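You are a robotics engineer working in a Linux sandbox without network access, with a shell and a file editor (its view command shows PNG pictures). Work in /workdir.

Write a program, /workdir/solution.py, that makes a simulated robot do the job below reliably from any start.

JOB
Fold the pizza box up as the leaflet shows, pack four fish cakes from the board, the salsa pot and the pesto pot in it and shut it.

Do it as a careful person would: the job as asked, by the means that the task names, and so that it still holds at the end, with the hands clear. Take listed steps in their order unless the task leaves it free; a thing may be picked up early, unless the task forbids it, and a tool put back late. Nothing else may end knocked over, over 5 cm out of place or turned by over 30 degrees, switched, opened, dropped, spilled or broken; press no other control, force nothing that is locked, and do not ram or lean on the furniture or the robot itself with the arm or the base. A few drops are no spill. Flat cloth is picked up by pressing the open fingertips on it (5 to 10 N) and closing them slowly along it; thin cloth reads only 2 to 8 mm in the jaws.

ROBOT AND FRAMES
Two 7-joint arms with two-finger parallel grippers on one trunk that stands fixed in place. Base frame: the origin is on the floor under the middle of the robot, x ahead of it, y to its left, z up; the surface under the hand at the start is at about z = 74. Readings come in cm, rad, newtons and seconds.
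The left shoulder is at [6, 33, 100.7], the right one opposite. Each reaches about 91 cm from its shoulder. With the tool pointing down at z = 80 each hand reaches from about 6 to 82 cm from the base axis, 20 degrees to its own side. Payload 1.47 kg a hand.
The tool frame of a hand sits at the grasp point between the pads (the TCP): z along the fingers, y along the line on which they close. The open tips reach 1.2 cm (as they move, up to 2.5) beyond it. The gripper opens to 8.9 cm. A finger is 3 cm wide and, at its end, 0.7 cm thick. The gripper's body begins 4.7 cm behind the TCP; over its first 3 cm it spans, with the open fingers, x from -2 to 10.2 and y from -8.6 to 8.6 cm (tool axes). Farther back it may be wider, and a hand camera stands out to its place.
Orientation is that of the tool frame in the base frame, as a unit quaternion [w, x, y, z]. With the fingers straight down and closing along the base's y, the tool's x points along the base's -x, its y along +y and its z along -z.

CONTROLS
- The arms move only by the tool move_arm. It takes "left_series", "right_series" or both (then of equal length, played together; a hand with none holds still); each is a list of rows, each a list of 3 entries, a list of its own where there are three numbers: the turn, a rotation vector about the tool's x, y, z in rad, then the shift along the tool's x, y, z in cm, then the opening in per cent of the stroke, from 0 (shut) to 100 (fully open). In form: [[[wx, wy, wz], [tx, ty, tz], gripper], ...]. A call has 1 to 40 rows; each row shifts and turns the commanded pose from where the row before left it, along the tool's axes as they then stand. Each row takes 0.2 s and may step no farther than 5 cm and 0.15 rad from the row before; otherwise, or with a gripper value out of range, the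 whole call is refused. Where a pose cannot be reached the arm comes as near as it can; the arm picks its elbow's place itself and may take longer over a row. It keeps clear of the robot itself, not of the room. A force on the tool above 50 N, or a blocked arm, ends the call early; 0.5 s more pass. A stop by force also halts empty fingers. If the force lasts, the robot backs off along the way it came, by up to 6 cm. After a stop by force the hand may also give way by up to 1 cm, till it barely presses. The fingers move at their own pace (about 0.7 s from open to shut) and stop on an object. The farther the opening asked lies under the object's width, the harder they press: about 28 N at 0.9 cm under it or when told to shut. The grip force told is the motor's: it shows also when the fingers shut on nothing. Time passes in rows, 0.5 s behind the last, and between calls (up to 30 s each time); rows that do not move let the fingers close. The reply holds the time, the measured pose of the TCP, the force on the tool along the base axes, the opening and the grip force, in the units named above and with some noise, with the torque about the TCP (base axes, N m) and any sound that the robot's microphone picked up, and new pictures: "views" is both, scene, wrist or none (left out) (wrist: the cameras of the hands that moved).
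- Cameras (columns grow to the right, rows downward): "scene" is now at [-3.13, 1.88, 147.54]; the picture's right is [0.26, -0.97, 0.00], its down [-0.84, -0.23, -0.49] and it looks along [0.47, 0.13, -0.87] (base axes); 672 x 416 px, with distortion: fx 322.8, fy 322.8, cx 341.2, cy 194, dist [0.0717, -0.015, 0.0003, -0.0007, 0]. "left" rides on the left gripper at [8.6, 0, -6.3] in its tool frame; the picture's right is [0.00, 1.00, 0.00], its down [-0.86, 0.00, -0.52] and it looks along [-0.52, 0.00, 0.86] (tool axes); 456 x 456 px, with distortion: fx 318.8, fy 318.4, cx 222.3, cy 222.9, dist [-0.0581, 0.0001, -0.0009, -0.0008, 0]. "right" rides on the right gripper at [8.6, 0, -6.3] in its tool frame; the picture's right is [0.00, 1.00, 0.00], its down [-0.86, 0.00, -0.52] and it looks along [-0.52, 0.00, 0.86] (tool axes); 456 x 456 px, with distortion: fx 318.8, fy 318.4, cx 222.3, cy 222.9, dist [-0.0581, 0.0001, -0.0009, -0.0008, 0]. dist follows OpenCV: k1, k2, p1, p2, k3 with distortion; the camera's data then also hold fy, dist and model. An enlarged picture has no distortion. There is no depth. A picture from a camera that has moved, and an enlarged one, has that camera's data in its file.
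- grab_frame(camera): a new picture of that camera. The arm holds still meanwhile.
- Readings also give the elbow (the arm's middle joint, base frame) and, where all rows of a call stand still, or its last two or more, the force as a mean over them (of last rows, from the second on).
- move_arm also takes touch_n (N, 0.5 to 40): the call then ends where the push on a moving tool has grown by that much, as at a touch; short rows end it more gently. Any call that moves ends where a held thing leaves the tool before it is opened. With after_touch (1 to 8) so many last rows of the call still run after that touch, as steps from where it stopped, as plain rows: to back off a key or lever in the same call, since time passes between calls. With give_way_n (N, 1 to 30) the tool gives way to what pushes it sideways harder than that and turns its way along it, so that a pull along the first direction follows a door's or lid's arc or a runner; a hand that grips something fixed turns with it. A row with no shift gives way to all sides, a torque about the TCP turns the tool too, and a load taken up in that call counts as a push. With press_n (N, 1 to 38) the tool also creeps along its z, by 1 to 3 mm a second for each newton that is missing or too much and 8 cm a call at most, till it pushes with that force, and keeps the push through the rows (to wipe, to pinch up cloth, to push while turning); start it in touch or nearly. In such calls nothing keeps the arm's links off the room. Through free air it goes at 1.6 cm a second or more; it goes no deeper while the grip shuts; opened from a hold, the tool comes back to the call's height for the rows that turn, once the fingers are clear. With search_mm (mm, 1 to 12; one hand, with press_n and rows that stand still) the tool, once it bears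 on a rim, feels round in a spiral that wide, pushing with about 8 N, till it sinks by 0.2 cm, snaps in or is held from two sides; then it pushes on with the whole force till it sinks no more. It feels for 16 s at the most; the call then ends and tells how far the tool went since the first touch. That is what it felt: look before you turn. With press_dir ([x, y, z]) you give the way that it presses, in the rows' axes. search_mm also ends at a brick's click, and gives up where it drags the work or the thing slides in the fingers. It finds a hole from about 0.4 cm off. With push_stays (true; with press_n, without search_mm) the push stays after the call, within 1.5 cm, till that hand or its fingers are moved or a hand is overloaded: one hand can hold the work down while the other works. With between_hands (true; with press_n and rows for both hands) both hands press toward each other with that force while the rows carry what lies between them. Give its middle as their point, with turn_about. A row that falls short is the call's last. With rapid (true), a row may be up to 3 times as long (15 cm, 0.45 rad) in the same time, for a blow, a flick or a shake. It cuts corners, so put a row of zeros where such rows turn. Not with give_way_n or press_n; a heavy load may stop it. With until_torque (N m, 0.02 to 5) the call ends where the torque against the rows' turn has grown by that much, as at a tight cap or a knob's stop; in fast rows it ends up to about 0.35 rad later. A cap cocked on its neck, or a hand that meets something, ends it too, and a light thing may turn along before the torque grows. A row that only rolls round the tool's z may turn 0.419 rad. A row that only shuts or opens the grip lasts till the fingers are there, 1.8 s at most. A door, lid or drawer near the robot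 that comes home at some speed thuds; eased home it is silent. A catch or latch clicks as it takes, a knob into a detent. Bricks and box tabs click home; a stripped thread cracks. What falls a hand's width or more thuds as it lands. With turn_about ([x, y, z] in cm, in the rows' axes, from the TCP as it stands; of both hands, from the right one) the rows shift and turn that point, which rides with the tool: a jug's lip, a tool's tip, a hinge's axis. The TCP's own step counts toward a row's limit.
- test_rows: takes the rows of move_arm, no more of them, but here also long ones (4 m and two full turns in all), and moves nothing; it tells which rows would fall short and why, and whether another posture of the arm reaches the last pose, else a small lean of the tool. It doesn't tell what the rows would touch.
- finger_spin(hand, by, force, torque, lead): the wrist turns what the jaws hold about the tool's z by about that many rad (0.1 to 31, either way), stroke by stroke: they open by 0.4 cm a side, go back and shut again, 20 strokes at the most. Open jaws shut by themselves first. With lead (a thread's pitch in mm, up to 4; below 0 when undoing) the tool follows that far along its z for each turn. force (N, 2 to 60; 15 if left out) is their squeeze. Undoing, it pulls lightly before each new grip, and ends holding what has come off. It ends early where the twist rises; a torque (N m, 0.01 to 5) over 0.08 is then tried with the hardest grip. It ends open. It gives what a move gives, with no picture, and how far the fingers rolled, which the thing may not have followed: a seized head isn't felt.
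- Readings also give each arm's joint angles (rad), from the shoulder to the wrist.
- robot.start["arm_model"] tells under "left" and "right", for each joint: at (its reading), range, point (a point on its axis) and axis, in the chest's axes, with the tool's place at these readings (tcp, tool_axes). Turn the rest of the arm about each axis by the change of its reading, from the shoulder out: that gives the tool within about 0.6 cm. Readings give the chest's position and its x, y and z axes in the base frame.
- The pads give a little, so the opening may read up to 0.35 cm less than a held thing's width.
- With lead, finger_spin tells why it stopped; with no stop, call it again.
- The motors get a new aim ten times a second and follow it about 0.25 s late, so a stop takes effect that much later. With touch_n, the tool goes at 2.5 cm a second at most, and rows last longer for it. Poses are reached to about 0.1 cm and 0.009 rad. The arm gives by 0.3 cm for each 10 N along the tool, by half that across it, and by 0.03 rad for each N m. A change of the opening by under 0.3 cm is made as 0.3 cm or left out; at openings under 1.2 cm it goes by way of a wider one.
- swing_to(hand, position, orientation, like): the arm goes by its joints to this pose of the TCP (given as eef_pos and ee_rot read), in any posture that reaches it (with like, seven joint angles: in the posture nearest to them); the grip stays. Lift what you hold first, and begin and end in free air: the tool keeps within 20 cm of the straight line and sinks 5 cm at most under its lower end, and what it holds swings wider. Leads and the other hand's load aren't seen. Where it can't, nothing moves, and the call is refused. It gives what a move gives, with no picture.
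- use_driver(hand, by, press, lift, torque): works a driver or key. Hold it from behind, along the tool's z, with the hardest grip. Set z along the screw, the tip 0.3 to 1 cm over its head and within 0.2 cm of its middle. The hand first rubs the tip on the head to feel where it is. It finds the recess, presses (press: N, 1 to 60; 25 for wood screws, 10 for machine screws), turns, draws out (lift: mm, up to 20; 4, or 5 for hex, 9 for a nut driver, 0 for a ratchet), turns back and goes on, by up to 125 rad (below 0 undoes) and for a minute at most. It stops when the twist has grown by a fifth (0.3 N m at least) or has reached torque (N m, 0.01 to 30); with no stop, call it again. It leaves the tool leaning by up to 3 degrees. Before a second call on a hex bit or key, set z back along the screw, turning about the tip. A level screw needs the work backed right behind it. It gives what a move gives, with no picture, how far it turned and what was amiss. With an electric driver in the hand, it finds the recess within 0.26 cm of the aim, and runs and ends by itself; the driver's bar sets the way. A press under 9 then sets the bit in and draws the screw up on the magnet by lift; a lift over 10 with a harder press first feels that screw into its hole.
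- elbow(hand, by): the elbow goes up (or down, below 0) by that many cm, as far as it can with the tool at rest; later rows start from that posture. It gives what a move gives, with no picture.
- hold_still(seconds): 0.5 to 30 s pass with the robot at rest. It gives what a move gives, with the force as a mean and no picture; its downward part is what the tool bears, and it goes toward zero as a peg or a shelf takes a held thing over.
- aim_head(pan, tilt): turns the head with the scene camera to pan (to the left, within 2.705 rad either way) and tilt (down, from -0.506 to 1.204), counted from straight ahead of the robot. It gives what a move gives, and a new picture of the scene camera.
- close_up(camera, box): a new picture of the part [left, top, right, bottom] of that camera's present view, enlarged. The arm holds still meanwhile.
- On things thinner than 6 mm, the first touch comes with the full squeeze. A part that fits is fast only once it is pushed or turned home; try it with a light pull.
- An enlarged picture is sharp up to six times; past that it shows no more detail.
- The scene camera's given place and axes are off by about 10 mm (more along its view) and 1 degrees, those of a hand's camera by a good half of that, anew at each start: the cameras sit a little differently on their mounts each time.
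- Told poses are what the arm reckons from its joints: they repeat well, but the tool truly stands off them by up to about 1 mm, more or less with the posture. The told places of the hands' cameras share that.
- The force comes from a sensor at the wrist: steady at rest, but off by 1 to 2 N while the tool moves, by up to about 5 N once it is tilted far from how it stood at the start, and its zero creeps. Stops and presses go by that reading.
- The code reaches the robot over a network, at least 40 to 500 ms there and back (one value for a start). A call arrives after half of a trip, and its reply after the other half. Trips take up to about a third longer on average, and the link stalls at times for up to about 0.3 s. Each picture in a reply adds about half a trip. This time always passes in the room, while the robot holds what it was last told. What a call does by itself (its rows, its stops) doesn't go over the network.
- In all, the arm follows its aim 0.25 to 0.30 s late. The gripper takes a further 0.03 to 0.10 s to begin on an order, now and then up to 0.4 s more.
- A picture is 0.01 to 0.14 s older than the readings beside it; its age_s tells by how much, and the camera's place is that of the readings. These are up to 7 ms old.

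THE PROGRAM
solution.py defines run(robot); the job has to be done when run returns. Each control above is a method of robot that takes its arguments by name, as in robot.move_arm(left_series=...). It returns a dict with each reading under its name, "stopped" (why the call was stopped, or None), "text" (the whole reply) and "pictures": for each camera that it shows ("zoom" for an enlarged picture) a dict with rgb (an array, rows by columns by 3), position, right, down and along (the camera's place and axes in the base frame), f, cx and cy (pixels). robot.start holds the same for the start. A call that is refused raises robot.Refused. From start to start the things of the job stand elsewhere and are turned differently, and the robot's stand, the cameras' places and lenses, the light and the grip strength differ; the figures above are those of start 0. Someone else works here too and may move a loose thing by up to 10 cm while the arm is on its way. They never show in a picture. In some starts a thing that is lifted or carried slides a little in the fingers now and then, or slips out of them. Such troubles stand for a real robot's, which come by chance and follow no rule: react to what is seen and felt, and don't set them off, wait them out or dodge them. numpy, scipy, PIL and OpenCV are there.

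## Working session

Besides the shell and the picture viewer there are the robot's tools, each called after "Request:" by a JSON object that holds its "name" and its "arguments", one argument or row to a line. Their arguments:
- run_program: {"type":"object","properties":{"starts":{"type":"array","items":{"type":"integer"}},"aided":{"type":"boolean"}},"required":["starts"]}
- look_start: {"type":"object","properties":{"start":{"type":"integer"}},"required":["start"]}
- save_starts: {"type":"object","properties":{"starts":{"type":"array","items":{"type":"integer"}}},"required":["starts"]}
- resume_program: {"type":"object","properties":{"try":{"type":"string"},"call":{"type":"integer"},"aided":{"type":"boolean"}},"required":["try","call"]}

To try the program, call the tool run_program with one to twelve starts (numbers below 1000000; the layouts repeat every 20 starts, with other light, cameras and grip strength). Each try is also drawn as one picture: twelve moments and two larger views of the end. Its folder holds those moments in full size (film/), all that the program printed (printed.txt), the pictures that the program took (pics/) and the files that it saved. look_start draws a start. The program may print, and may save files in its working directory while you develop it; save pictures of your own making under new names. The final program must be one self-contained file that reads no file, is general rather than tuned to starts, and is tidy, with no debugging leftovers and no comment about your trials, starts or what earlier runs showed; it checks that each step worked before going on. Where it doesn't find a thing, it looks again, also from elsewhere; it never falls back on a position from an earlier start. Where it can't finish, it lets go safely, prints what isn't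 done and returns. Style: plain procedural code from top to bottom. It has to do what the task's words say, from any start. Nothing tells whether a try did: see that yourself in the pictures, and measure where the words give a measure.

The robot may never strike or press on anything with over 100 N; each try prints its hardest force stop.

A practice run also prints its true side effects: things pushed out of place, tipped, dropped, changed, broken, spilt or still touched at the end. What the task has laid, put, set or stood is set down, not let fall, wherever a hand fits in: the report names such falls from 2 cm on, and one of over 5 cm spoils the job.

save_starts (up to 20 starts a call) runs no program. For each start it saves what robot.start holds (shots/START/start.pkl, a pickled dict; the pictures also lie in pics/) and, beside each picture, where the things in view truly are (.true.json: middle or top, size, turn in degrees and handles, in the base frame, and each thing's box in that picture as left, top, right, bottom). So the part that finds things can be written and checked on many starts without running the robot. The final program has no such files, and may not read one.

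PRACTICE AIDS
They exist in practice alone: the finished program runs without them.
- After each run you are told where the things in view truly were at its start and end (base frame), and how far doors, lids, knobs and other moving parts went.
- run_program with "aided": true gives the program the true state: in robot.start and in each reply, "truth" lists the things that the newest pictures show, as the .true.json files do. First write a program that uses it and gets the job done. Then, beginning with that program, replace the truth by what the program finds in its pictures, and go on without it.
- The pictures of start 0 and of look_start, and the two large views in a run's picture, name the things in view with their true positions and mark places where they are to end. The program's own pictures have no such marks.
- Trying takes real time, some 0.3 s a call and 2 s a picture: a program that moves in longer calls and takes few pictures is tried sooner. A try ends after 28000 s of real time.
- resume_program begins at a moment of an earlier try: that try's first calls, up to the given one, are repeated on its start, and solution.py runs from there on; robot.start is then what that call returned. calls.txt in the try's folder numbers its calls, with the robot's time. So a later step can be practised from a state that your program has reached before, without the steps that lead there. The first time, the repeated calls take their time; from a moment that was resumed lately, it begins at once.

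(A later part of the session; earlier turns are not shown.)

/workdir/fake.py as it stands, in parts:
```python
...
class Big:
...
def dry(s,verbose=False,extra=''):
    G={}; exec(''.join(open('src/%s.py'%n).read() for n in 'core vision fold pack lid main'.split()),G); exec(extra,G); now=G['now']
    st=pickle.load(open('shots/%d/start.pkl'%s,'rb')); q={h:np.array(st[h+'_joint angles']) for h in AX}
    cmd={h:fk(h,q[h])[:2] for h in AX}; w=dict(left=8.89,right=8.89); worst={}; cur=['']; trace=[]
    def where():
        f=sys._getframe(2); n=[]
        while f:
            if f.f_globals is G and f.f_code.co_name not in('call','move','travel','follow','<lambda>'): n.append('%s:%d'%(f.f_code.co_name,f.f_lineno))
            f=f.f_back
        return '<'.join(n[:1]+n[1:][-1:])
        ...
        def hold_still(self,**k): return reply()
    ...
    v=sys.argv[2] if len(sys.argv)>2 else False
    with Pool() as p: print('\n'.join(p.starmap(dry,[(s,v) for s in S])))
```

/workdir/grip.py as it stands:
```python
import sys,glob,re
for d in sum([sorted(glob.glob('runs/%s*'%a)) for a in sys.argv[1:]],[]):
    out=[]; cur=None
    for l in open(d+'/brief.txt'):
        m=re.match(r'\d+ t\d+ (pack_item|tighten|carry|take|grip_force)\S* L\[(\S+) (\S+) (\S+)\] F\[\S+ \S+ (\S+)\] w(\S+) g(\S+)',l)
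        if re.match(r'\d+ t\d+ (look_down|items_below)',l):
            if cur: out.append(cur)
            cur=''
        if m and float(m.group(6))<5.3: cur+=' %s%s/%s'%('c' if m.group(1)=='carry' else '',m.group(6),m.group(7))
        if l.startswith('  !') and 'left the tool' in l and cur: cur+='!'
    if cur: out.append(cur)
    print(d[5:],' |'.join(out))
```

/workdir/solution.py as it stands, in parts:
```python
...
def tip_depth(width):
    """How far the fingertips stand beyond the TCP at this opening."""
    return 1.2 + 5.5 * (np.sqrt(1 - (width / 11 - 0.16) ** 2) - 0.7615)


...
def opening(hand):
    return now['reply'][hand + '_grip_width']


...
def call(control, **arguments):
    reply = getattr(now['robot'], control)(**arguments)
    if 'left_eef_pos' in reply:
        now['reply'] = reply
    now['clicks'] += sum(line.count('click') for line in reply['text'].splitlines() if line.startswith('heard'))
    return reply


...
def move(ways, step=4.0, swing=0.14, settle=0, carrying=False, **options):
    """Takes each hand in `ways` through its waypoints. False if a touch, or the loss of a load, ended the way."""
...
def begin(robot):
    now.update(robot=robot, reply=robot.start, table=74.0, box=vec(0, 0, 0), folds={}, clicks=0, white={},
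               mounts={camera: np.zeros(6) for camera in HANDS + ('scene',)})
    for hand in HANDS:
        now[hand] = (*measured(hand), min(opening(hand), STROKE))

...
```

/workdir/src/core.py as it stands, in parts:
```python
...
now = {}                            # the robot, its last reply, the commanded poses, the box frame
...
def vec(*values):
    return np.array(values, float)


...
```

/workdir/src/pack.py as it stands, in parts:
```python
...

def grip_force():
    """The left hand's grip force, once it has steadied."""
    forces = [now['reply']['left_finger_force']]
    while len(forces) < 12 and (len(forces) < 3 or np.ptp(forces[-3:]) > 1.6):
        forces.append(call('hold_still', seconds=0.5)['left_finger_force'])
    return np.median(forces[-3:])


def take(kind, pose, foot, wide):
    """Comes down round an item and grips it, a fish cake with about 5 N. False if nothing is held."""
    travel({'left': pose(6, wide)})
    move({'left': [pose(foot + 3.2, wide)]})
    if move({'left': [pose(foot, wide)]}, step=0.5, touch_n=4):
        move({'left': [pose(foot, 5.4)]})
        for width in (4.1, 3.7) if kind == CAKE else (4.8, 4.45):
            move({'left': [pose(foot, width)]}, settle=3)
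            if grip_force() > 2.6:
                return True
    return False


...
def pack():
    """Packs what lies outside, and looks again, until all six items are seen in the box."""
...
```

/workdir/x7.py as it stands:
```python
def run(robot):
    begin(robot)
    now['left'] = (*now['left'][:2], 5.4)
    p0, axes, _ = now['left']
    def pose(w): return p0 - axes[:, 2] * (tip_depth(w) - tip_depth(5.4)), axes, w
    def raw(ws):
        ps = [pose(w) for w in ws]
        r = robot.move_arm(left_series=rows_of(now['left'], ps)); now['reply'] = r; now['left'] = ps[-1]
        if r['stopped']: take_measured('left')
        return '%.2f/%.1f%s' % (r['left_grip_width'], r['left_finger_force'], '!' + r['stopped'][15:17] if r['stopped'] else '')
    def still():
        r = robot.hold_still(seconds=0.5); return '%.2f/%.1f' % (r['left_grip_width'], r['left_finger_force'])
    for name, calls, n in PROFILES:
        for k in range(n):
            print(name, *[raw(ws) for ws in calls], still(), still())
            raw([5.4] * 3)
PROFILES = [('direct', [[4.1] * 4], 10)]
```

```bash
cd /workdir && grep -n -A14 'def tighten' old/src_f/pack.py; python3 grip.py 088 100 | sed 's/c[0-9.]*\/[0-9.]*//g' | cut -c1-330; ls runs | sed -n '/^092/,/^099/p' | tr '\n' ' '; cat x4.py x5.py | head -50
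```

```text
58:def tighten(newtons):
59-    """Closes the left hand bit by bit until it presses that hard. False if it holds nothing."""
60-    while now['reply']['left_finger_force'] < newtons:
61-        if now['left'][2] < 4:
62-            return now['reply']['left_finger_force'] > 1.5
63-        move({'left': [shifted('left', (0, 0, 0), now['left'][2] - 0.32)]}, settle=3)
64-    return True
65-
66-
67-def carry(goal, taken, rear):
68-    """Carries the held item to `goal`, high only over the walls, and sets it down. False if it was lost."""
69-    for attempt in range(8):
70-        start, width = tip('left')[:2], now['left'][2]
71-        line = np.linspace(start, goal, int(np.linalg.norm(goal - start) / 1.2) + 2)
72-        inside = 1.5 if all(room_at(spot, taken) > 0.25 for spot in line) else 3.3
088_start21  4.6/1.6 4.4/4.2! 4.3/3.0  | 4.6/2.3! 4.6/1.7 4.3/3.4  | 4.6/2.3! 4.6/2.3 4.2/4.1  | 4.6/1.2 4.4/6.7! 4.3/3.4  | 5.0/26.9  | 5.0/18.5 !
088_start23  4.6/1.7 4.4/3.8  | 4.7/3.2! 4.6/2.0 4.4/3.1  | 5.0/4.1  | 4.6/1.6 4.3/4.1  | 4.6/1.5 4.4/3.1  | 5.0/3.0 !
088_start25  4.6/2.0 4.4/3.2  | 4.6/1.2! 4.6/1.5 4.3/3.7  | 4.6/1.3 4.3/3.5  | 4.6/1.7! 4.6/1.4 4.3/3.6  | 5.0/16.5  | 5.0/18.3  !
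088_start27  5.0/26.5  | 4.6/1.6 4.4/3.6  | 5.0/18.1  | 4.6/1.4! 4.6/1.4 4.4/4.2  | 4.6/2.3 4.4/4.1  | 4.6/2.1 4.4/4.5 !
088_start29  4.6/1.1 4.3/3.2  | 4.9/27.5  | 4.6/1.7 4.3/3.2  | 4.6/1.4 4.4/3.0  | 5.0/27.9  | 4.6/0.7 4.6/1.3! 4.4/5.6! 4.3/2.6 !
088_start30  5.0/18.3  | 4.5/1.8 4.3/3.8  | 5.0/16.7  | 4.5/1.5 4.3/3.2  | 4.5/1.9 4.3/2.7  | 4.5/1.1 4.2/3.7 !
100_start20  5.0/18.4 5.0/18.5 5.0/18.5  | 5.0/16.1 5.0/16.9 5.0/16.6  | 4.3/9.4! 4.2/4.2 4.2/3.9 4.2/4.0  | 4.2/5.7 4.2/5.6 4.2/5.8  | 4.3/5.3 4.3/5.3 4.3/5.4  | 4.2/5.8 4.2/6.0 4.2/5.7 !
100_start22  4.2/5.2 4.2/5.3 4.2/5.9  | 4.3/5.2 4.3/5.1 4.3/4.3  | 4.3/5.3 4.3/5.0 4.3/5.5  | 4.3/5.0 4.3/5.7 4.3/4.9  | 5.0/18.0 5.0/18.1 5.0/18.8  | 5.0/16.8 5.0/16.5 5.0/17.1 !
100_start24  4.2/4.2 4.2/4.3 4.2/4.5  | 4.3/4.0 4.3/4.1 4.3/3.8  | 4.2/5.1 4.2/4.6 4.2/4.7  | 4.2/4.4 4.2/4.6 4.2/5.0  | 5.0/17.3 5.0/17.3 5.0/17.8  | 5.0/18.2 5.0/17.5 5.0/16.9 !
100_start26  4.2/5.4 4.2/5.7 4.2/5.4  | 4.2/5.8! 4.1/3.9 4.1/3.1 4.1/2.9  | 4.2/5.2 4.2/5.8 4.2/4.7  | 4.0/7.1 4.0/7.1 4.0/7.3  | 5.0/16.3 5.0/16.7 5.0/17.2 5.0/16.5  | 5.0/27.2 5.0/27.3 5.0/26.9 
100_start28  4.2/3.3 4.2/5.0 4.2/5.0 4.2/4.4  | 4.3/4.4 4.3/3.9 4.3/4.6  | 4.2/5.5 4.2/4.9 4.2/5.5  | 4.2/4.5 4.2/4.5 4.2/4.9  | 5.0/3.4 5.0/4.0 5.0/3.3  | 5.0/4.3 5.0/3.6 5.0/3.8  !
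100_start38  5.0/3.1 5.0/2.7 5.0/3.1  | 5.0/2.2 5.0/2.3 5.0/2.2 5.0/19.4 5.0/19.1 5.0/19.2  | 4.3/5.1 4.3/5.1 4.3/5.6  | 4.3/4.4 4.3/4.6 4.3/4.4  | 4.2/5.5 4.2/5.3 4.2/4.9  | 4.3/5.6 4.3/4.9 4.3/5.3 !
100_start39  4.2/4.1 4.2/4.6 4.2/4.8  | 4.2/4.4 4.2/4.7 4.2/4.5  | 4.9/27.4 4.9/27.1 4.9/27.7  | 4.2/4.7 4.2/4.3 4.2/4.6  | 4.2/4.7 4.2/4.8 4.2/5.2  | 5.0/27.5 5.0/27.1 5.0/27.4 ! 4.8/0.1 4.8/0.0 | 5.0/17.0 5.0/17.0 5.0/17.6 !
092_start32 093_start32 094_start32 095_start32 096_start34 097_start32 098_start34 099_start32 def trial():
    take_measured('left')
    def cakes():
        return sorted([t for t in DEV['truth'] if t['name'] == CAKE and box_spot(t['centre'][:2])[1] > 12], key=lambda t: t['centre'][0])
    spots = [box_spot(t['centre'][:2]) for t in cakes()]
    rise(8, 'left')
    for spot, hard in zip(spots, (3.95, 3.4, 0.5)):
        move({'left': [item_pose(spot, h, 6.6, 15) for h in (7, BOARD + 2, BOARD)]}, settle=2, step=2)
        out = ''
        for width in (4.5, 5.6, hard, 5.6, 4.5, 5.6):
            ok = move({'left': [item_pose(spot, BOARD, width, 15)]}, settle=4, carrying=True)
            out += ' | %.2f/%.1f%s' % (opening('left'), now['reply']['left_finger_force'], '' if ok else '!')
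            for k in range(4 if width < 5 else 0):
                call('hold_still', seconds=1); out += ' %.1f' % now['reply']['left_finger_force']
        print(hard, out)
        move({'left': [item_pose(spot, 7, 6.6, 15)]}, settle=2, step=2)
    print(cakes())
    shot((*np.mean(spots, axis=0), 2), 12)
    raise SystemExit
STEPS[8] = ('x', trial)
_carry = carry
DROPS = [((3, 6.1), CARD), ((-1, 12.6), 0), ((0.5, 1.5), CARD), None, ((-2, -2), CARD), None, None, None, None, None, None, None]
def carry(goal, heights, rear):
    d = DROPS.pop(0) if DROPS else None
    if d is None: return _carry(goal, heights, rear)
    w = now['left'][2]; s = tip('left')[:2]
    move({'left': [item_pose(s, 7, w, rear), item_pose(d[0], 7, w, rear), item_pose(d[0], 6, w, 0), item_pose(d[0], d[1] + 3.2, w, 0)]}, step=2, settle=2)
    move({'left': [item_pose(d[0], d[1] + 3.2, 5.8, 0)]}, settle=2)
    say('   DROPPED', d)
    return False
```

```bash
cd /workdir && cat > g.sh <<'E'
python3 - "$1" <<'P'
import sys
open('/workdir/solution.py','w').write(open('/workdir/src/core.py').read()+open('/workdir/x7.py').read()+'\nPROFILES = '+sys.argv[1]+'\n')
P
E
sh g.sh "[('slow', [list(np.arange(5.3,4.14,-0.05))+[4.1]*3], 8), ('ramp', [[5.07,4.75,4.42,4.1,4.1,4.1,4.1]], 8), ('two', [[4.9]*3,[4.1]*4], 8)]"; awk '/^# 201 /{p=1} /^# 202 /{p=0} p' runs/103_start44/log.txt | cut -c1-200 | head; awk '/grab_frame/{n++} n==1' runs/103_start44/log.txt | head -5 | cut -c1-200
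```

```text
# 201 close_up {'camera': 'scene', 'box': [383, 88, 578, 214]} {}
3.32 times; it has an f, cx and cy of its own
# 16 grab_frame {'camera': 'left'} {}
taken
```

Request:
{"name": "resume_program", "arguments": {
  "try": "102_start45",
  "call": 344
}}

```text
start 45: the program ran to its end; ended at 850 s after 104 calls; force stops 0; side effects: fish cake broken; picture: runs/109_start45/film.png
truly, at the start (base frame, cm): pizza box middle [42.5, -14.2, 74.1], turned 156.0 degrees; fish cake middle [48.5, 26.5, 76.2], turned -11.0 degrees; pizza box inside top [42.4, -14.3, 74.3], turned 156.0 degrees; fish cake middle [51.4, 18.4, 76.2], turned -111.0 degrees; fish cake middle [59.3, 21.2, 76.2], turned -161.0 degrees; fish cake middle [56.4, 29.3, 76.2], turned -61.0 degrees; salsa pot middle [53.4, 37.8, 76.5], turned 19.0 degrees; pesto pot middle [45.5, 35.0, 76.5], turned 39.0 degrees; board middle [52.4, 28.1, 74.6], turned 19.0 degrees; pizza box right front ear middle [36.4, 1.9, 74.1], turned to -0.0 degrees (shut 90.0, open 0.0); pizza box front wall middle [47.4, -3.1, 74.1], turned to -0.0 degrees (shut 90.0, open 0.0); pizza box wall top middle [48.5, -0.6, 74.1], turned to -0.0 degrees (shut 90.0, open 0.0); pizza box right side middle [31.5, -9.3, 74.1], turned to 0.0 degrees (shut 90.0, open 0.0); pizza box inner wall middle [49.6, 1.8, 74.1], turned to 0.0 degrees (shut 90.0, open 0.0); pizza box left front ear middle [58.5, -7.9, 74.1], turned to -0.0 degrees (shut 90.0, open 0.0); pizza box right back ear middle [26.6, -20.3, 74.1], turned to 0.0 degrees (shut 90.0, open 0.0)
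truly, at the end (base frame, cm): pizza box middle [42.9, -4.0, 74.1], turned 180.0 degrees; fish cake middle [46.6, -9.7, 75.3], turned -111.0 degrees; pizza box inside top [42.9, -4.2, 74.3], turned 180.0 degrees; fish cake middle [39.1, -9.8, 75.3], turned -160.0 degrees; fish cake middle [46.5, -4.5, 75.3], turned -10.0 degrees; fish cake middle [56.4, 28.7, 76.2], turned -62.0 degrees; salsa pot middle [53.4, 37.8, 76.5], turned 19.0 degrees; pesto pot middle [45.5, 35.0, 76.5], turned 39.0 degrees; board middle [52.4, 28.1, 74.6], turned 19.0 degrees; pizza box lid flap middle [42.7, -32.1, 89.9], turned to 56.4 degrees (shut 90.0, open 0.0); pizza box left lid wing middle [51.9, -24.1, 84.2], turned to 90.1 degrees (shut 90.0, open 0.0); pizza box lid middle [42.7, -24.9, 82.5], turned to -0.5 degrees (shut 90.0, open 0.0); pizza box right lid wing middle [33.8, -24.0, 84.2], turned to 96.3 degrees (shut 90.0, open 0.0); pizza box front wall middle [42.9, 5.7, 76.6], turned to 89.5 degrees (shut 90.0, open 0.0); pizza box wall top middle [42.9, 5.3, 79.0], turned to 81.1 degrees (shut 90.0, open 0.0); pizza box inner wall middle [42.9, 4.9, 76.7], turned to 97.9 degrees (shut 90.0, open 0.0)
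truly, parts that move: pizza box right front ear turns from 90 (shut) to 0 (open) degrees: -0 at the start, -0 to -0 on the way, -0 at the end; pizza box front wall turns from 90 (shut) to 0 (open) degrees: -0 at the start, -0 to 89.5 on the way, 89.5 at the end; pizza box wall top turns from 90 (shut) to 0 (open) degrees: -0 at the start, -0 to 81.1 on the way, 81.1 at the end; pizza box right side turns from 90 (shut) to 0 (open) degrees: 0 at the start, 0 to 0 on the way, 0 at the end; pizza box inner wall turns from 90 (shut) to 0 (open) degrees: 0 at the start, 0 to 97.9 on the way, 97.9 at the end; pizza box left front ear turns from 90 (shut) to 0 (open) degrees: -0 at the start, -0 to -0 on the way, -0 at the end; pizza box right back ear turns from 90 (shut) to 0 (open) degrees: 0 at the start, 0 to 0 on the way, 0 at the end; pizza box lid flap turns from 90 (shut) to 0 (open) degrees: 56.4 at the start, 56.4 to 56.4 on the way, 56.4 at the end
slow 4.24/4.4 4.24/4.2 4.24/3.9
slow 4.24/3.5 4.24/3.4 4.24/4.3
slow 4.36/7.5!27 4.24/3.6 4.24/3.2
slow 4.16/4.5 4.16/4.1 4.16/4.8
slow 4.28/2.1!24 4.28/2.2 4.28/2.9
slow 4.32/7.7!27 4.24/4.3 4.16/2.7
slow 4.20/3.1!27 4.20/2.5 4.20/2.2
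slow 4.36/0.9!27 4.24/4.0 4.16/1.9
ramp 3.96/4.1 3.96/4.1 3.96/4.2
ramp 3.92/4.7 3.96/4.9 3.96/4.3
ramp 4.28/4.1!7  4.12/2.1 4.12/2.7
ramp 4.40/0.6!7  4.24/4.1 4.28/4.1
ramp 4.00/3.7 4.00/3.9 4.00/3.5
ramp 3.92/4.1 3.92/4.3 3.92/3.9
ramp 4.24/1.1!7  4.24/4.1 4.16/2.1
ramp 4.16/2.1!7  4.16/2.0 4.16/1.8
two 4.84/0.1 4.12/2.0 4.16/1.9 4.16/2.0
two 4.92/0.0 4.40/0.3!4  4.08/3.0 4.08/2.4
two 4.84/0.0 4.12/1.3 4.12/2.2 4.12/2.4
two 4.92/0.1 3.80/18.0 4.16/1.3 4.16/2.4
two 4.96/0.0 4.20/1.5!4  4.20/1.5 4.20/1.6
two 4.88/0.1 4.12/2.2 4.12/2.2 4.12/2.4
two 4.88/0.0 4.20/3.0!4  4.16/1.9 4.16/2.0
two 4.92/0.0 4.20/3.5!4  4.16/1.6 4.16/1.7
```

```bash
cd /workdir && python3 - <<'E'
s=open('x7.py').read()
s=s.replace("ps = [pose(w) for w in ws]","t0 = now['reply']['time']; ps = [pose(w) if np.isscalar(w) else (pose(w[0])[0] + vec(0, 0, w[1]), axes, w[0]) for w in ws]")
s=s.replace("return '%.2f/%.1f%s' % (r['left_grip_width']","return '(%.1fs)%.2f/%.1f%s' % (r['time'] - t0, r['left_grip_width']")
s=s.replace("r = robot.hold_still(seconds=0.5);","r = now['reply'] = robot.hold_still(seconds=0.5);")
open('x7.py','w').write(s)
E
sh g.sh "[('moving', [[(4.1, 0.1*(k%2)) for k in range(21)]], 8), ('long', [[4.1]*21], 8)]"
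```

```text
(no output)
```

Request:
{"name": "resume_program", "arguments": {
  "try": "102_start45",
  "call": 344
}}

```text
start 45: the program ran to its end; ended at 769 s after 64 calls; force stops 0; side effects: fish cake broken; picture: runs/110_start45/film.png
truly, at the start (base frame, cm): pizza box middle [42.5, -14.2, 74.1], turned 156.0 degrees; fish cake middle [48.5, 26.5, 76.2], turned -11.0 degrees; pizza box inside top [42.4, -14.3, 74.3], turned 156.0 degrees; fish cake middle [51.4, 18.4, 76.2], turned -111.0 degrees; fish cake middle [59.3, 21.2, 76.2], turned -161.0 degrees; fish cake middle [56.4, 29.3, 76.2], turned -61.0 degrees; salsa pot middle [53.4, 37.8, 76.5], turned 19.0 degrees; pesto pot middle [45.5, 35.0, 76.5], turned 39.0 degrees; board middle [52.4, 28.1, 74.6], turned 19.0 degrees; pizza box right front ear middle [36.4, 1.9, 74.1], turned to -0.0 degrees (shut 90.0, open 0.0); pizza box front wall middle [47.4, -3.1, 74.1], turned to -0.0 degrees (shut 90.0, open 0.0); pizza box wall top middle [48.5, -0.6, 74.1], turned to -0.0 degrees (shut 90.0, open 0.0); pizza box right side middle [31.5, -9.3, 74.1], turned to 0.0 degrees (shut 90.0, open 0.0); pizza box inner wall middle [49.6, 1.8, 74.1], turned to 0.0 degrees (shut 90.0, open 0.0); pizza box left front ear middle [58.5, -7.9, 74.1], turned to -0.0 degrees (shut 90.0, open 0.0); pizza box right back ear middle [26.6, -20.3, 74.1], turned to 0.0 degrees (shut 90.0, open 0.0)
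truly, at the end (base frame, cm): pizza box middle [42.9, -4.0, 74.1], turned 180.0 degrees; fish cake middle [46.6, -9.7, 75.3], turned -111.0 degrees; pizza box inside top [42.9, -4.2, 74.3], turned 180.0 degrees; fish cake middle [39.1, -9.8, 75.3], turned -160.0 degrees; fish cake middle [46.5, -4.5, 75.3], turned -10.0 degrees; fish cake middle [56.4, 29.8, 76.2], turned -63.0 degrees; salsa pot middle [53.4, 37.8, 76.5], turned 19.0 degrees; pesto pot middle [45.5, 35.0, 76.5], turned 39.0 degrees; board middle [52.4, 28.1, 74.6], turned 19.0 degrees; pizza box lid flap middle [42.7, -32.1, 89.9], turned to 56.4 degrees (shut 90.0, open 0.0); pizza box left lid wing middle [51.9, -24.1, 84.2], turned to 90.1 degrees (shut 90.0, open 0.0); pizza box lid middle [42.7, -24.9, 82.5], turned to -0.5 degrees (shut 90.0, open 0.0); pizza box right lid wing middle [33.8, -24.0, 84.2], turned to 96.3 degrees (shut 90.0, open 0.0); pizza box front wall middle [42.9, 5.7, 76.6], turned to 89.5 degrees (shut 90.0, open 0.0); pizza box wall top middle [42.9, 5.3, 79.0], turned to 81.1 degrees (shut 90.0, open 0.0); pizza box inner wall middle [42.9, 4.9, 76.7], turned to 97.9 degrees (shut 90.0, open 0.0)
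truly, parts that move: pizza box right front ear turns from 90 (shut) to 0 (open) degrees: -0 at the start, -0 to -0 on the way, -0 at the end; pizza box front wall turns from 90 (shut) to 0 (open) degrees: -0 at the start, -0 to 89.5 on the way, 89.5 at the end; pizza box wall top turns from 90 (shut) to 0 (open) degrees: -0 at the start, -0 to 81.1 on the way, 81.1 at the end; pizza box right side turns from 90 (shut) to 0 (open) degrees: 0 at the start, 0 to 0 on the way, 0 at the end; pizza box inner wall turns from 90 (shut) to 0 (open) degrees: 0 at the start, 0 to 97.9 on the way, 97.9 at the end; pizza box left front ear turns from 90 (shut) to 0 (open) degrees: -0 at the start, -0 to -0 on the way, -0 at the end; pizza box right back ear turns from 90 (shut) to 0 (open) degrees: 0 at the start, 0 to 0 on the way, 0 at the end; pizza box lid flap turns from 90 (shut) to 0 (open) degrees: 56.4 at the start, 56.4 to 56.4 on the way, 56.4 at the end
moving (1.9s)4.24/3.4!8  4.20/3.7 4.16/2.6
moving (1.9s)4.24/3.3!7  4.08/2.1 4.08/2.4
moving (5.0s)4.16/2.2 4.16/2.6 4.16/2.8
moving (1.9s)4.20/7.7!8  4.20/2.4 4.16/1.7
moving (4.9s)4.16/2.0 4.16/2.3 4.16/1.6
moving (1.7s)4.20/4.3!7  4.16/2.8 4.16/1.8
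moving (1.8s)4.20/1.6!7  4.20/1.2 4.20/1.7
moving (4.9s)4.16/2.2 4.16/2.1 4.16/1.9
long (1.9s)4.20/2.7!7  4.16/1.6 4.16/1.8
long (2.0s)4.20/1.8!8  4.20/1.9 4.20/1.5
long (1.7s)4.36/0.2!7  4.24/4.4 4.16/1.3
long (1.7s)4.16/1.6!6  4.16/1.4 4.16/1.9
long (4.9s)4.16/2.2 4.16/2.1 4.16/2.2
long (4.9s)4.04/3.0 4.04/3.1 4.04/3.1
long (1.7s)4.36/0.6!7  4.28/2.5 4.16/2.0
long (1.8s)4.24/2.8!6  4.20/3.3 4.16/2.3
```

```bash
cd /workdir && sh g.sh "[('relax', [[4.05]*3+[4.18]*8], 10)] + [('%.2f'%w, [[w], [w]*6], 4) for w in (4.4, 4.25, 4.1, 3.95, 3.8, 3.6)]"
```

```text
(no output)
```

Request:
{"name": "resume_program", "arguments": {
  "try": "102_start45",
  "call": 344
}}

```text
start 45: the program ran to its end; ended at 891 s after 160 calls; force stops 0; side effects: fish cake broken; picture: runs/111_start45/film.png
truly, at the start (base frame, cm): pizza box middle [42.5, -14.2, 74.1], turned 156.0 degrees; fish cake middle [48.5, 26.5, 76.2], turned -11.0 degrees; pizza box inside top [42.4, -14.3, 74.3], turned 156.0 degrees; fish cake middle [51.4, 18.4, 76.2], turned -111.0 degrees; fish cake middle [59.3, 21.2, 76.2], turned -161.0 degrees; fish cake middle [56.4, 29.3, 76.2], turned -61.0 degrees; salsa pot middle [53.4, 37.8, 76.5], turned 19.0 degrees; pesto pot middle [45.5, 35.0, 76.5], turned 39.0 degrees; board middle [52.4, 28.1, 74.6], turned 19.0 degrees; pizza box right front ear middle [36.4, 1.9, 74.1], turned to -0.0 degrees (shut 90.0, open 0.0); pizza box front wall middle [47.4, -3.1, 74.1], turned to -0.0 degrees (shut 90.0, open 0.0); pizza box wall top middle [48.5, -0.6, 74.1], turned to -0.0 degrees (shut 90.0, open 0.0); pizza box right side middle [31.5, -9.3, 74.1], turned to 0.0 degrees (shut 90.0, open 0.0); pizza box inner wall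 middle [49.6, 1.8, 74.1], turned to 0.0 degrees (shut 90.0, open 0.0); pizza box left front ear middle [58.5, -7.9, 74.1], turned to -0.0 degrees (shut 90.0, open 0.0); pizza box right back ear middle [26.6, -20.3, 74.1], turned to 0.0 degrees (shut 90.0, open 0.0)
truly, at the end (base frame, cm): pizza box middle [42.9, -4.0, 74.1], turned 180.0 degrees; fish cake middle [46.6, -9.7, 75.3], turned -111.0 degrees; pizza box inside top [42.9, -4.2, 74.3], turned 180.0 degrees; fish cake middle [39.1, -9.8, 75.3], turned -160.0 degrees; fish cake middle [46.5, -4.5, 75.3], turned -10.0 degrees; fish cake middle [56.4, 29.4, 76.2], turned -63.0 degrees; salsa pot middle [53.4, 37.8, 76.5], turned 19.0 degrees; pesto pot middle [45.5, 35.0, 76.5], turned 39.0 degrees; board middle [52.4, 28.1, 74.6], turned 19.0 degrees; pizza box lid flap middle [42.7, -32.1, 89.9], turned to 56.4 degrees (shut 90.0, open 0.0); pizza box left lid wing middle [51.9, -24.1, 84.2], turned to 90.1 degrees (shut 90.0, open 0.0); pizza box lid middle [42.7, -24.9, 82.5], turned to -0.5 degrees (shut 90.0, open 0.0); pizza box right lid wing middle [33.8, -24.0, 84.2], turned to 96.3 degrees (shut 90.0, open 0.0); pizza box front wall middle [42.9, 5.7, 76.6], turned to 89.5 degrees (shut 90.0, open 0.0); pizza box wall top middle [42.9, 5.3, 79.0], turned to 81.1 degrees (shut 90.0, open 0.0); pizza box inner wall middle [42.9, 4.9, 76.7], turned to 97.9 degrees (shut 90.0, open 0.0)
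truly, parts that move: pizza box right front ear turns from 90 (shut) to 0 (open) degrees: -0 at the start, -0 to -0 on the way, -0 at the end; pizza box front wall turns from 90 (shut) to 0 (open) degrees: -0 at the start, -0 to 89.5 on the way, 89.5 at the end; pizza box wall top turns from 90 (shut) to 0 (open) degrees: -0 at the start, -0 to 81.1 on the way, 81.1 at the end; pizza box right side turns from 90 (shut) to 0 (open) degrees: 0 at the start, 0 to 0 on the way, 0 at the end; pizza box inner wall turns from 90 (shut) to 0 (open) degrees: 0 at the start, 0 to 97.9 on the way, 97.9 at the end; pizza box left front ear turns from 90 (shut) to 0 (open) degrees: -0 at the start, -0 to -0 on the way, -0 at the end; pizza box right back ear turns from 90 (shut) to 0 (open) degrees: 0 at the start, 0 to 0 on the way, 0 at the end; pizza box lid flap turns from 90 (shut) to 0 (open) degrees: 56.4 at the start, 56.4 to 56.4 on the way, 56.4 at the end
relax (2.0s)4.28/3.9!8  4.24/2.6 4.24/2.3
relax (2.9s)4.16/2.6 4.16/3.1 4.16/2.9
relax (3.0s)4.16/3.1 4.16/2.7 4.16/2.8
relax (3.5s)4.28/2.7 4.24/2.1 4.24/1.8
relax (2.9s)4.16/2.8 4.16/3.4 4.16/2.9
relax (3.6s)4.44/0.1 3.76/15.7 5.12/0.0
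relax (2.0s)4.28/1.3!8  4.28/1.3 4.28/1.5
relax (3.5s)4.20/3.4 4.20/1.8 4.20/2.6
relax (3.4s)4.24/2.8 4.24/1.5 4.24/2.2
relax (2.9s)4.12/2.4 4.12/2.8 4.12/2.3
4.40 (1.5s)4.52/1.3 (0.7s)4.40/0.6!1  4.40/0.8 4.40/0.9
4.40 (1.5s)4.64/0.1 (0.7s)4.44/3.4!1  4.36/2.0 4.36/0.7
4.40 (1.4s)4.40/1.2 (2.0s)4.40/0.8 4.40/1.3 4.40/1.6
4.40 (1.4s)4.32/1.3 (2.0s)4.32/1.2 4.32/1.2 4.32/1.1
4.25 (1.4s)4.28/1.6 (2.0s)4.28/1.4 4.28/1.9 4.28/1.3
4.25 (1.8s)4.36/2.5!1  (1.0s)4.32/2.7!3  4.28/1.7 4.28/1.6
4.25 (1.0s)4.04/21.1 (0.7s)4.48/0.1!1  4.36/1.0 4.32/1.1
4.25 (0.9s)4.32/3.1 (1.9s)4.28/1.6 4.28/1.6 4.28/1.1
4.10 (0.9s)4.04/7.6 (0.9s)4.20/3.8!1  4.16/1.7 4.16/1.7
4.10 (2.2s)4.16/2.5 (1.9s)4.16/2.1 4.16/2.5 4.16/2.3
4.10 (1.7s)4.24/4.2!1  (1.9s)4.08/2.2 4.08/3.2 4.08/2.4
4.10 (1.4s)4.16/2.0 (1.9s)4.16/3.0 4.16/2.1 4.16/2.2
3.95 (1.4s)3.88/5.0 (1.9s)3.88/5.0 3.88/5.1 3.88/4.4
3.95 (0.9s)4.00/7.6 (1.0s)4.08/4.3!3  4.04/2.1 4.04/2.3
3.95 (1.0s)4.08/4.2 (1.9s)4.04/2.3 4.04/2.9 4.04/2.9
3.95 (1.5s)4.00/1.9 (1.9s)4.00/2.6 4.00/2.5 4.00/2.5
3.80 (1.4s)3.72/6.3 (1.9s)3.76/5.9 3.76/5.9 3.76/5.7
3.80 (1.4s)3.72/6.5 (1.9s)3.72/6.0 3.72/6.0 3.72/5.7
3.80 (0.9s)3.84/9.5 (1.9s)3.76/5.8 3.76/6.1 3.76/5.7
3.80 (0.9s)3.88/9.6 (1.0s)3.92/5.4!3  3.84/3.3 3.84/3.5
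3.60 (1.5s)3.60/17.1 (0.8s)3.76/6.6!2  3.64/3.3 3.64/3.7
3.60 (1.4s)3.64/0.0 (1.9s)3.64/2.8 3.64/3.3 3.64/3.0
3.60 (0.9s)3.60/8.4 (1.9s)3.52/5.0 3.52/4.7 3.52/5.0
3.60 (1.4s)3.69/2.7 (1.9s)3.69/3.0 3.69/2.8 3.69/2.6
```

```bash
cd /workdir && cat > chat.py <<'E'
import sys,glob,re
for d in sum([sorted(glob.glob('runs/%s_*'%a)) for a in sys.argv[1:]],[]):
    L=[l.split() for l in open(d+'/calls.txt') if l[0].isdigit()]
    s=''.join({'move_arm':'m','hold_still':'H','grab_frame':'G','close_up':'Z'}.get(l[3],'x') for l in L)
    print(d[5:],[m.group(1)[4:] for m in re.finditer(r'G(m{5,}H[mH]*)Z',s)])
E
python3 chat.py 100 102; grep -h -A12 -E '^# (28[1-5]) ' runs/101_start26/log.txt | grep -E '^#|^time|left_grip|left_finger|stopped' | tr '\n' ' ' | cut -c1-1200
```

```text
100_start20 ['mHH', 'mHH', 'mmHH', 'mHH', 'mHH', 'mHH']
100_start22 ['mHH', 'mHH', 'mHH', 'mHH', 'mHH', 'mHH']
100_start24 ['mHH', 'mHH', 'mHH', 'mHH', 'mHH', 'mHH']
100_start26 ['mHH', 'mmHH', 'mHH', 'mHH', 'mHH', 'mHH']
100_start28 ['mHHH', 'mHH', 'mHH', 'mHH', 'mHH', 'mHH']
100_start38 ['mHH', 'mHHmHH', 'mHH', 'mHH', 'mHH', 'mHH']
100_start39 ['mHH', 'mHH', 'mHH', 'mHH', 'mHH', 'mHH', 'mHH']
102_start40 ['mHH', 'mHH', 'mHH', 'mHHHmHH', 'mHH', 'mHH']
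102_start41 ['mHH', 'mHH', 'mHH', 'mHH', 'mHHmHH', 'mHHmHH']
102_start42 ['mHH', 'mHH', 'mHH', 'mHH', 'mHH', 'mHH']
102_start43 ['mHH', 'mHH', 'mHH', 'mHH', 'mHH', 'mHH']
102_start44 []
102_start45 ['mHH', 'mmmmHH', 'mHH', 'mmHH', 'mHH', 'mHH']
102_start46 ['mHH', 'mHHHH', 'mHH', 'mHH', 'mHH', 'mHH']
102_start47 ['mHH', 'mHH', 'mHH', 'mHH', 'mHH', 'mHH']
102_start48 ['mHH', 'mHH', 'mHH', 'mHH', 'mHH', 'mHH']
102_start49 ['mHH', 'mHH', 'mHH', 'mHH', 'mHH', 'mHH']
# 281 move_arm {} {'left_series': 1} time: 580.0 left_grip_width: 5.4 left_finger_force: 0.1 # 282 move_arm {} {'left_series': 4} time: 582.0 left_grip_width: 4.28 left_finger_force: 5.0 # 283 move_arm {} {'left_series': 1} time: 583.1 left_grip_width: 4.4 left_finger_force: 8.1 # 284 move_arm {} {'left_series': 1} time: 584.7 left_grip_width: 4.16 left_finger_force: 4.3 # 285 hold_still {'seconds': 0.5} {} time: 586.0 left_grip_width: 4.16 left_finger_force: 4.2 
```

```bash
cd /workdir && sed -i 's/still(), still())/still())/' x7.py && sh g.sh "[('3.95', [[3.95]*5], 24)]"
```

```text
(no output)
```

Request:
{"name": "resume_program", "arguments": {
  "try": "102_start45",
  "call": 344
}}

```text
start 45: the program ran to its end; ended at 767 s after 72 calls; force stops 0; side effects: fish cake broken; picture: runs/112_start45/film.png
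truly, at the start (base frame, cm): pizza box middle [42.5, -14.2, 74.1], turned 156.0 degrees; fish cake middle [48.5, 26.5, 76.2], turned -11.0 degrees; pizza box inside top [42.4, -14.3, 74.3], turned 156.0 degrees; fish cake middle [51.4, 18.4, 76.2], turned -111.0 degrees; fish cake middle [59.3, 21.2, 76.2], turned -161.0 degrees; fish cake middle [56.4, 29.3, 76.2], turned -61.0 degrees; salsa pot middle [53.4, 37.8, 76.5], turned 19.0 degrees; pesto pot middle [45.5, 35.0, 76.5], turned 39.0 degrees; board middle [52.4, 28.1, 74.6], turned 19.0 degrees; pizza box right front ear middle [36.4, 1.9, 74.1], turned to -0.0 degrees (shut 90.0, open 0.0); pizza box front wall middle [47.4, -3.1, 74.1], turned to -0.0 degrees (shut 90.0, open 0.0); pizza box wall top middle [48.5, -0.6, 74.1], turned to -0.0 degrees (shut 90.0, open 0.0); pizza box right side middle [31.5, -9.3, 74.1], turned to 0.0 degrees (shut 90.0, open 0.0); pizza box inner wall middle [49.6, 1.8, 74.1], turned to 0.0 degrees (shut 90.0, open 0.0); pizza box left front ear middle [58.5, -7.9, 74.1], turned to -0.0 degrees (shut 90.0, open 0.0); pizza box right back ear middle [26.6, -20.3, 74.1], turned to 0.0 degrees (shut 90.0, open 0.0)
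truly, at the end (base frame, cm): pizza box middle [42.9, -4.0, 74.1], turned 180.0 degrees; fish cake middle [46.6, -9.7, 75.3], turned -111.0 degrees; pizza box inside top [42.9, -4.2, 74.3], turned 180.0 degrees; fish cake middle [39.1, -9.8, 75.3], turned -160.0 degrees; fish cake middle [46.5, -4.5, 75.3], turned -10.0 degrees; fish cake middle [56.4, 29.2, 76.2], turned -63.0 degrees; salsa pot middle [53.4, 37.8, 76.5], turned 19.0 degrees; pesto pot middle [45.5, 35.0, 76.5], turned 39.0 degrees; board middle [52.4, 28.1, 74.6], turned 19.0 degrees; pizza box lid flap middle [42.7, -32.1, 89.9], turned to 56.4 degrees (shut 90.0, open 0.0); pizza box left lid wing middle [51.9, -24.1, 84.2], turned to 90.1 degrees (shut 90.0, open 0.0); pizza box lid middle [42.7, -24.9, 82.5], turned to -0.5 degrees (shut 90.0, open 0.0); pizza box right lid wing middle [33.8, -24.0, 84.2], turned to 96.3 degrees (shut 90.0, open 0.0); pizza box front wall middle [42.9, 5.7, 76.6], turned to 89.5 degrees (shut 90.0, open 0.0); pizza box wall top middle [42.9, 5.3, 79.0], turned to 81.1 degrees (shut 90.0, open 0.0); pizza box inner wall middle [42.9, 4.9, 76.7], turned to 97.9 degrees (shut 90.0, open 0.0)
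truly, parts that move: pizza box right front ear turns from 90 (shut) to 0 (open) degrees: -0 at the start, -0 to -0 on the way, -0 at the end; pizza box front wall turns from 90 (shut) to 0 (open) degrees: -0 at the start, -0 to 89.5 on the way, 89.5 at the end; pizza box wall top turns from 90 (shut) to 0 (open) degrees: -0 at the start, -0 to 81.1 on the way, 81.1 at the end; pizza box right side turns from 90 (shut) to 0 (open) degrees: 0 at the start, 0 to 0 on the way, 0 at the end; pizza box inner wall turns from 90 (shut) to 0 (open) degrees: 0 at the start, 0 to 97.9 on the way, 97.9 at the end; pizza box left front ear turns from 90 (shut) to 0 (open) degrees: -0 at the start, -0 to -0 on the way, -0 at the end; pizza box right back ear turns from 90 (shut) to 0 (open) degrees: 0 at the start, 0 to 0 on the way, 0 at the end; pizza box lid flap turns from 90 (shut) to 0 (open) degrees: 56.4 at the start, 56.4 to 56.4 on the way, 56.4 at the end
3.95 (2.2s)4.12/6.0 4.12/5.9
3.95 (1.8s)4.12/5.1 4.12/4.9
3.95 (2.1s)4.16/6.2!5  4.04/2.1
3.95 (1.7s)4.04/2.2 4.04/2.8
3.95 (1.7s)4.04/2.8 4.04/3.0
3.95 (1.7s)4.04/2.2 4.04/2.9
3.95 (1.8s)4.04/3.0 4.04/2.4
3.95 (1.7s)4.04/2.1 4.04/2.8
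3.95 (1.7s)4.04/2.5 4.04/2.6
3.95 (1.8s)4.04/3.4 4.04/2.4
3.95 (1.7s)4.04/2.5 4.04/2.9
3.95 (1.7s)4.04/3.0 4.04/3.1
3.95 (1.7s)4.04/2.8 4.04/2.9
3.95 (1.7s)4.04/2.7 4.04/2.7
3.95 (1.8s)4.04/3.1 4.04/2.6
3.95 (1.7s)4.04/2.7 4.04/2.4
3.95 (1.7s)4.04/2.5 4.04/2.6
3.95 (1.7s)4.04/2.7 4.04/3.4
3.95 (1.7s)4.04/2.7 4.04/2.6
3.95 (1.8s)4.04/3.0 4.04/2.5
3.95 (1.7s)4.04/2.5 4.04/2.6
3.95 (1.7s)4.04/3.0 4.04/2.6
3.95 (1.8s)4.04/2.8 4.04/2.6
3.95 (1.7s)4.04/2.8 4.04/2.5
```

```bash
cd /workdir && python3 - <<'E'
s=open('x7.py').read()
s=s.replace("print(name, *[raw(ws) for ws in calls], still())","print(*[raw(ws)[6:] for ws in calls], still(), end=' | ')")
s=s.replace("        for k in range(n):","        print('\\n' + name, end=': ')\n        for k in range(n):")
open('x7.py','w').write(s)
E
sh g.sh "[('4.55', [[4.55]*7], 12), ('4.45', [[4.45]*7], 24), ('4.38', [[4.38]*7], 12)]"
```

```text
(no output)
```

Request:
{"name": "resume_program", "arguments": {
  "try": "102_start45",
  "call": 344
}}

```text
start 45: the program ran to its end; ended at 882 s after 144 calls; force stops 0; side effects: none; picture: runs/113_start45/film.png
truly, at the start (base frame, cm): pizza box middle [42.5, -14.2, 74.1], turned 156.0 degrees; fish cake middle [48.5, 26.5, 76.2], turned -11.0 degrees; pizza box inside top [42.4, -14.3, 74.3], turned 156.0 degrees; fish cake middle [51.4, 18.4, 76.2], turned -111.0 degrees; fish cake middle [59.3, 21.2, 76.2], turned -161.0 degrees; fish cake middle [56.4, 29.3, 76.2], turned -61.0 degrees; salsa pot middle [53.4, 37.8, 76.5], turned 19.0 degrees; pesto pot middle [45.5, 35.0, 76.5], turned 39.0 degrees; board middle [52.4, 28.1, 74.6], turned 19.0 degrees; pizza box right front ear middle [36.4, 1.9, 74.1], turned to -0.0 degrees (shut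 90.0, open 0.0); pizza box front wall middle [47.4, -3.1, 74.1], turned to -0.0 degrees (shut 90.0, open 0.0); pizza box wall top middle [48.5, -0.6, 74.1], turned to -0.0 degrees (shut 90.0, open 0.0); pizza box right side middle [31.5, -9.3, 74.1], turned to 0.0 degrees (shut 90.0, open 0.0); pizza box inner wall middle [49.6, 1.8, 74.1], turned to 0.0 degrees (shut 90.0, open 0.0); pizza box left front ear middle [58.5, -7.9, 74.1], turned to -0.0 degrees (shut 90.0, open 0.0); pizza box right back ear middle [26.6, -20.3, 74.1], turned to 0.0 degrees (shut 90.0, open 0.0)
truly, at the end (base frame, cm): pizza box middle [42.9, -4.0, 74.1], turned 180.0 degrees; fish cake middle [46.6, -9.7, 75.3], turned -111.0 degrees; pizza box inside top [42.9, -4.2, 74.3], turned 180.0 degrees; fish cake middle [39.1, -9.8, 75.3], turned -160.0 degrees; fish cake middle [46.5, -4.5, 75.3], turned -10.0 degrees; fish cake middle [56.4, 29.4, 76.2], turned -62.0 degrees; salsa pot middle [53.4, 37.8, 76.5], turned 19.0 degrees; pesto pot middle [45.5, 35.0, 76.5], turned 39.0 degrees; board middle [52.4, 28.1, 74.6], turned 19.0 degrees; pizza box lid flap middle [42.7, -32.1, 89.9], turned to 56.4 degrees (shut 90.0, open 0.0); pizza box left lid wing middle [51.9, -24.1, 84.2], turned to 90.1 degrees (shut 90.0, open 0.0); pizza box lid middle [42.7, -24.9, 82.5], turned to -0.5 degrees (shut 90.0, open 0.0); pizza box right lid wing middle [33.8, -24.0, 84.2], turned to 96.3 degrees (shut 90.0, open 0.0); pizza box front wall middle [42.9, 5.7, 76.6], turned to 89.5 degrees (shut 90.0, open 0.0); pizza box wall top middle [42.9, 5.3, 79.0], turned to 81.1 degrees (shut 90.0, open 0.0); pizza box inner wall middle [42.9, 4.9, 76.7], turned to 97.9 degrees (shut 90.0, open 0.0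)
truly, parts that move: pizza box right front ear turns from 90 (shut) to 0 (open) degrees: -0 at the start, -0 to -0 on the way, -0 at the end; pizza box front wall turns from 90 (shut) to 0 (open) degrees: -0 at the start, -0 to 89.5 on the way, 89.5 at the end; pizza box wall top turns from 90 (shut) to 0 (open) degrees: -0 at the start, -0 to 81.1 on the way, 81.1 at the end; pizza box right side turns from 90 (shut) to 0 (open) degrees: 0 at the start, 0 to 0 on the way, 0 at the end; pizza box inner wall turns from 90 (shut) to 0 (open) degrees: 0 at the start, 0 to 97.9 on the way, 97.9 at the end; pizza box left front ear turns from 90 (shut) to 0 (open) degrees: -0 at the start, -0 to -0 on the way, -0 at the end; pizza box right back ear turns from 90 (shut) to 0 (open) degrees: 0 at the start, 0 to 0 on the way, 0 at the end; pizza box lid flap turns from 90 (shut) to 0 (open) degrees: 56.4 at the start, 56.4 to 56.4 on the way, 56.4 at the end

4.55: 4.56/1.9 4.56/1.8 | 4.44/2.5 4.44/1.7 | 4.60/2.2 4.60/1.5 | 4.64/1.8!7  4.64/1.9 | 4.56/1.1 4.56/1.7 | 4.44/2.4 4.44/2.3 | 4.56/1.3 4.56/1.6 | 4.64/0.7!7  4.64/0.4 | 4.60/1.2 4.60/1.4 | 4.60/2.0!7  4.60/1.6 | 4.44/1.9 4.44/2.1 | 4.60/2.0 4.60/1.1 | 
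4.45: 4.52/5.9!7  4.52/1.5 | 4.56/1.1!7  4.52/1.3 | 4.48/1.2 4.48/1.6 | 4.67/0.0!7  3.96/13.7 | 4.32/2.1 4.32/2.2 | 4.48/1.4 4.48/1.8 | 4.56/2.1!7  4.52/1.4 | 4.52/1.5!6  4.52/1.2 | 4.56/1.2!7  4.52/1.1 | 4.48/0.7 4.48/1.1 | 4.56/1.5!7  4.52/0.8 | 4.48/1.2 4.48/1.2 | 4.40/1.3 4.40/1.5 | 4.40/1.7 4.40/2.0 | 4.52/1.9!7  4.52/0.9 | 4.40/1.9 4.40/1.7 | 4.52/0.9!7  4.48/1.2 | 4.56/2.9!7  4.48/0.6 | 4.60/2.7!6  4.36/1.8 | 4.40/1.7 4.40/1.9 | 4.32/2.0 4.32/1.7 | 4.48/1.1 4.48/1.4 | 4.32/2.6 4.32/2.3 | 4.48/1.4 4.48/1.1 | 
4.38: 4.44/1.7 4.44/1.3 | 4.32/2.0 4.32/2.6 | 4.32/2.0 4.32/2.5 | 4.48/2.1!7  4.44/1.6 | 4.40/1.5 4.40/1.2 | 4.60/0.2!7  5.04/1.9 | 4.32/2.7 4.32/1.9 | 4.44/2.8!7  4.40/1.8 | 4.48/1.7!7  4.48/1.5 | 4.44/1.7 4.44/1.0 | 4.60/0.2!6  4.64/5.9 | 4.52/3.4!7  4.48/3.0 |
```

```bash
cd /workdir && python3 - <<'E'
def sub(f,a,b):
    f='src/%s.py'%f
    s=open(f).read(); assert s.count(a)==1,(f,a,s.count(a)); open(f,'w').write(s.replace(a,b))
s=open('src/pack.py').read()
i=s.index('def grip_force'); j=s.index('def take(')
s=s[:i]+'''def grip_force():
    """The left hand's grip force, once the jaws have come to rest."""
    readings = [(now['reply']['left_finger_force'], opening('left'))]
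    while len(readings) < 12 and (len(readings) < 3 or any(np.ptp(readings[-3:], axis=0) > (1.6, 0.1))):
        readings.append((call('hold_still', seconds=0.5)['left_finger_force'], opening('left')))
    return np.mean(readings[-3:], axis=0)[0]


'''+s[j:]
open('src/pack.py','w').write(s)
E
cat > x8.py <<'E'
def run(robot):
    begin(robot)
    now['left'] = (*now['left'][:2], 5.4)
    p0, axes, _ = now['left']
    def pose(w, z=0, y=0): return p0 - axes[:, 2] * (tip_depth(w) - tip_depth(5.4)) + vec(0, y, z), axes, w
    for k in range(N):
        t = now['reply']['time']
        move({'left': [pose(W)]}, settle=3)
        g = grip_force(); w = opening('left'); t = now['reply']['time'] - t
        out = ''
        for way in ([pose(W, 0.9), pose(W, 0.9, 4), pose(W, 0.9, -2)] * 2 + [pose(W, 0.9)], [pose(W, 0.9)] * 25, [pose(W, 0.4), pose(W, 0)]):
            ok = move({'left': way}, step=2, settle=2, carrying=True)
            out += ' %.1f%s' % (now['reply']['left_finger_force'], '' if ok else '!')
        print('%.0fs %.2f/%.1f%s %.2f |' % (t, w, g, out, opening('left')), end=' ')
        move({'left': [pose(5.4)]}, settle=2)
E
cat > g.sh <<'E'
python3 - "$1" <<'P'
import sys
open('/workdir/solution.py','w').write(''.join(open('/workdir/src/%s.py'%n).read() for n in 'core vision fold pack'.split())+open('/workdir/x8.py').read()+'\n'+sys.argv[1]+'\n')
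P
E
sh g.sh "N, W = 30, 4.45"; grep -E 'take:' runs/100_start24/brief.txt | head -12 | cut -c1-100
```

```text
276 t569 take:1054<pack_item:1103 L[10.9 17.9 7.0] F[0.1 0.7 0.1] w6.6 g0.1 
277 t570 take:1055<pack_item:1103 L[10.9 17.8 5.4] F[-0.2 0.7 0.3] w6.6 g0.0 
278 t572 take:1056<pack_item:1103 L[10.9 17.8 2.2] F[-0.0 0.6 0.3] w6.6 g0.1 
279 t573 take:1057<pack_item:1103 L[10.9 17.8 2.2] F[-0.1 0.7 0.2] w5.4 g0.2 
280 t575 take:1059<pack_item:1103 L[10.9 17.9 2.2] F[-0.1 0.6 0.1] w4.2 g4.2 
281 t576 grip_force:1048<take:1060 L[10.9 17.9 2.2] F[-0.1 0.5 0.1] w4.2 g4.3 R[9.0 -29.8 24.1] F[0.
282 t577 grip_force:1048<take:1060 L[10.9 17.9 2.2] F[-0.1 0.5 0.1] w4.2 g4.5 R[9.0 -29.8 24.1] F[0.
289 t591 take:1054<pack_item:1103 L[4.2 22.8 6.6] F[-0.2 0.5 0.0] w6.6 g0.1 
290 t592 take:1055<pack_item:1103 L[4.3 22.9 5.1] F[0.1 0.7 0.0] w6.6 g0.0 
291 t594 take:1056<pack_item:1103 L[4.3 22.9 1.9] F[0.1 0.7 0.0] w6.6 g0.1 
292 t596 take:1057<pack_item:1103 L[4.3 22.9 1.8] F[-0.0 0.5 0.1] w5.4 g0.1 
293 t598 take:1059<pack_item:1103 L[4.3 22.9 1.9] F[0.0 0.6 -0.0] w4.3 g4.0 
```

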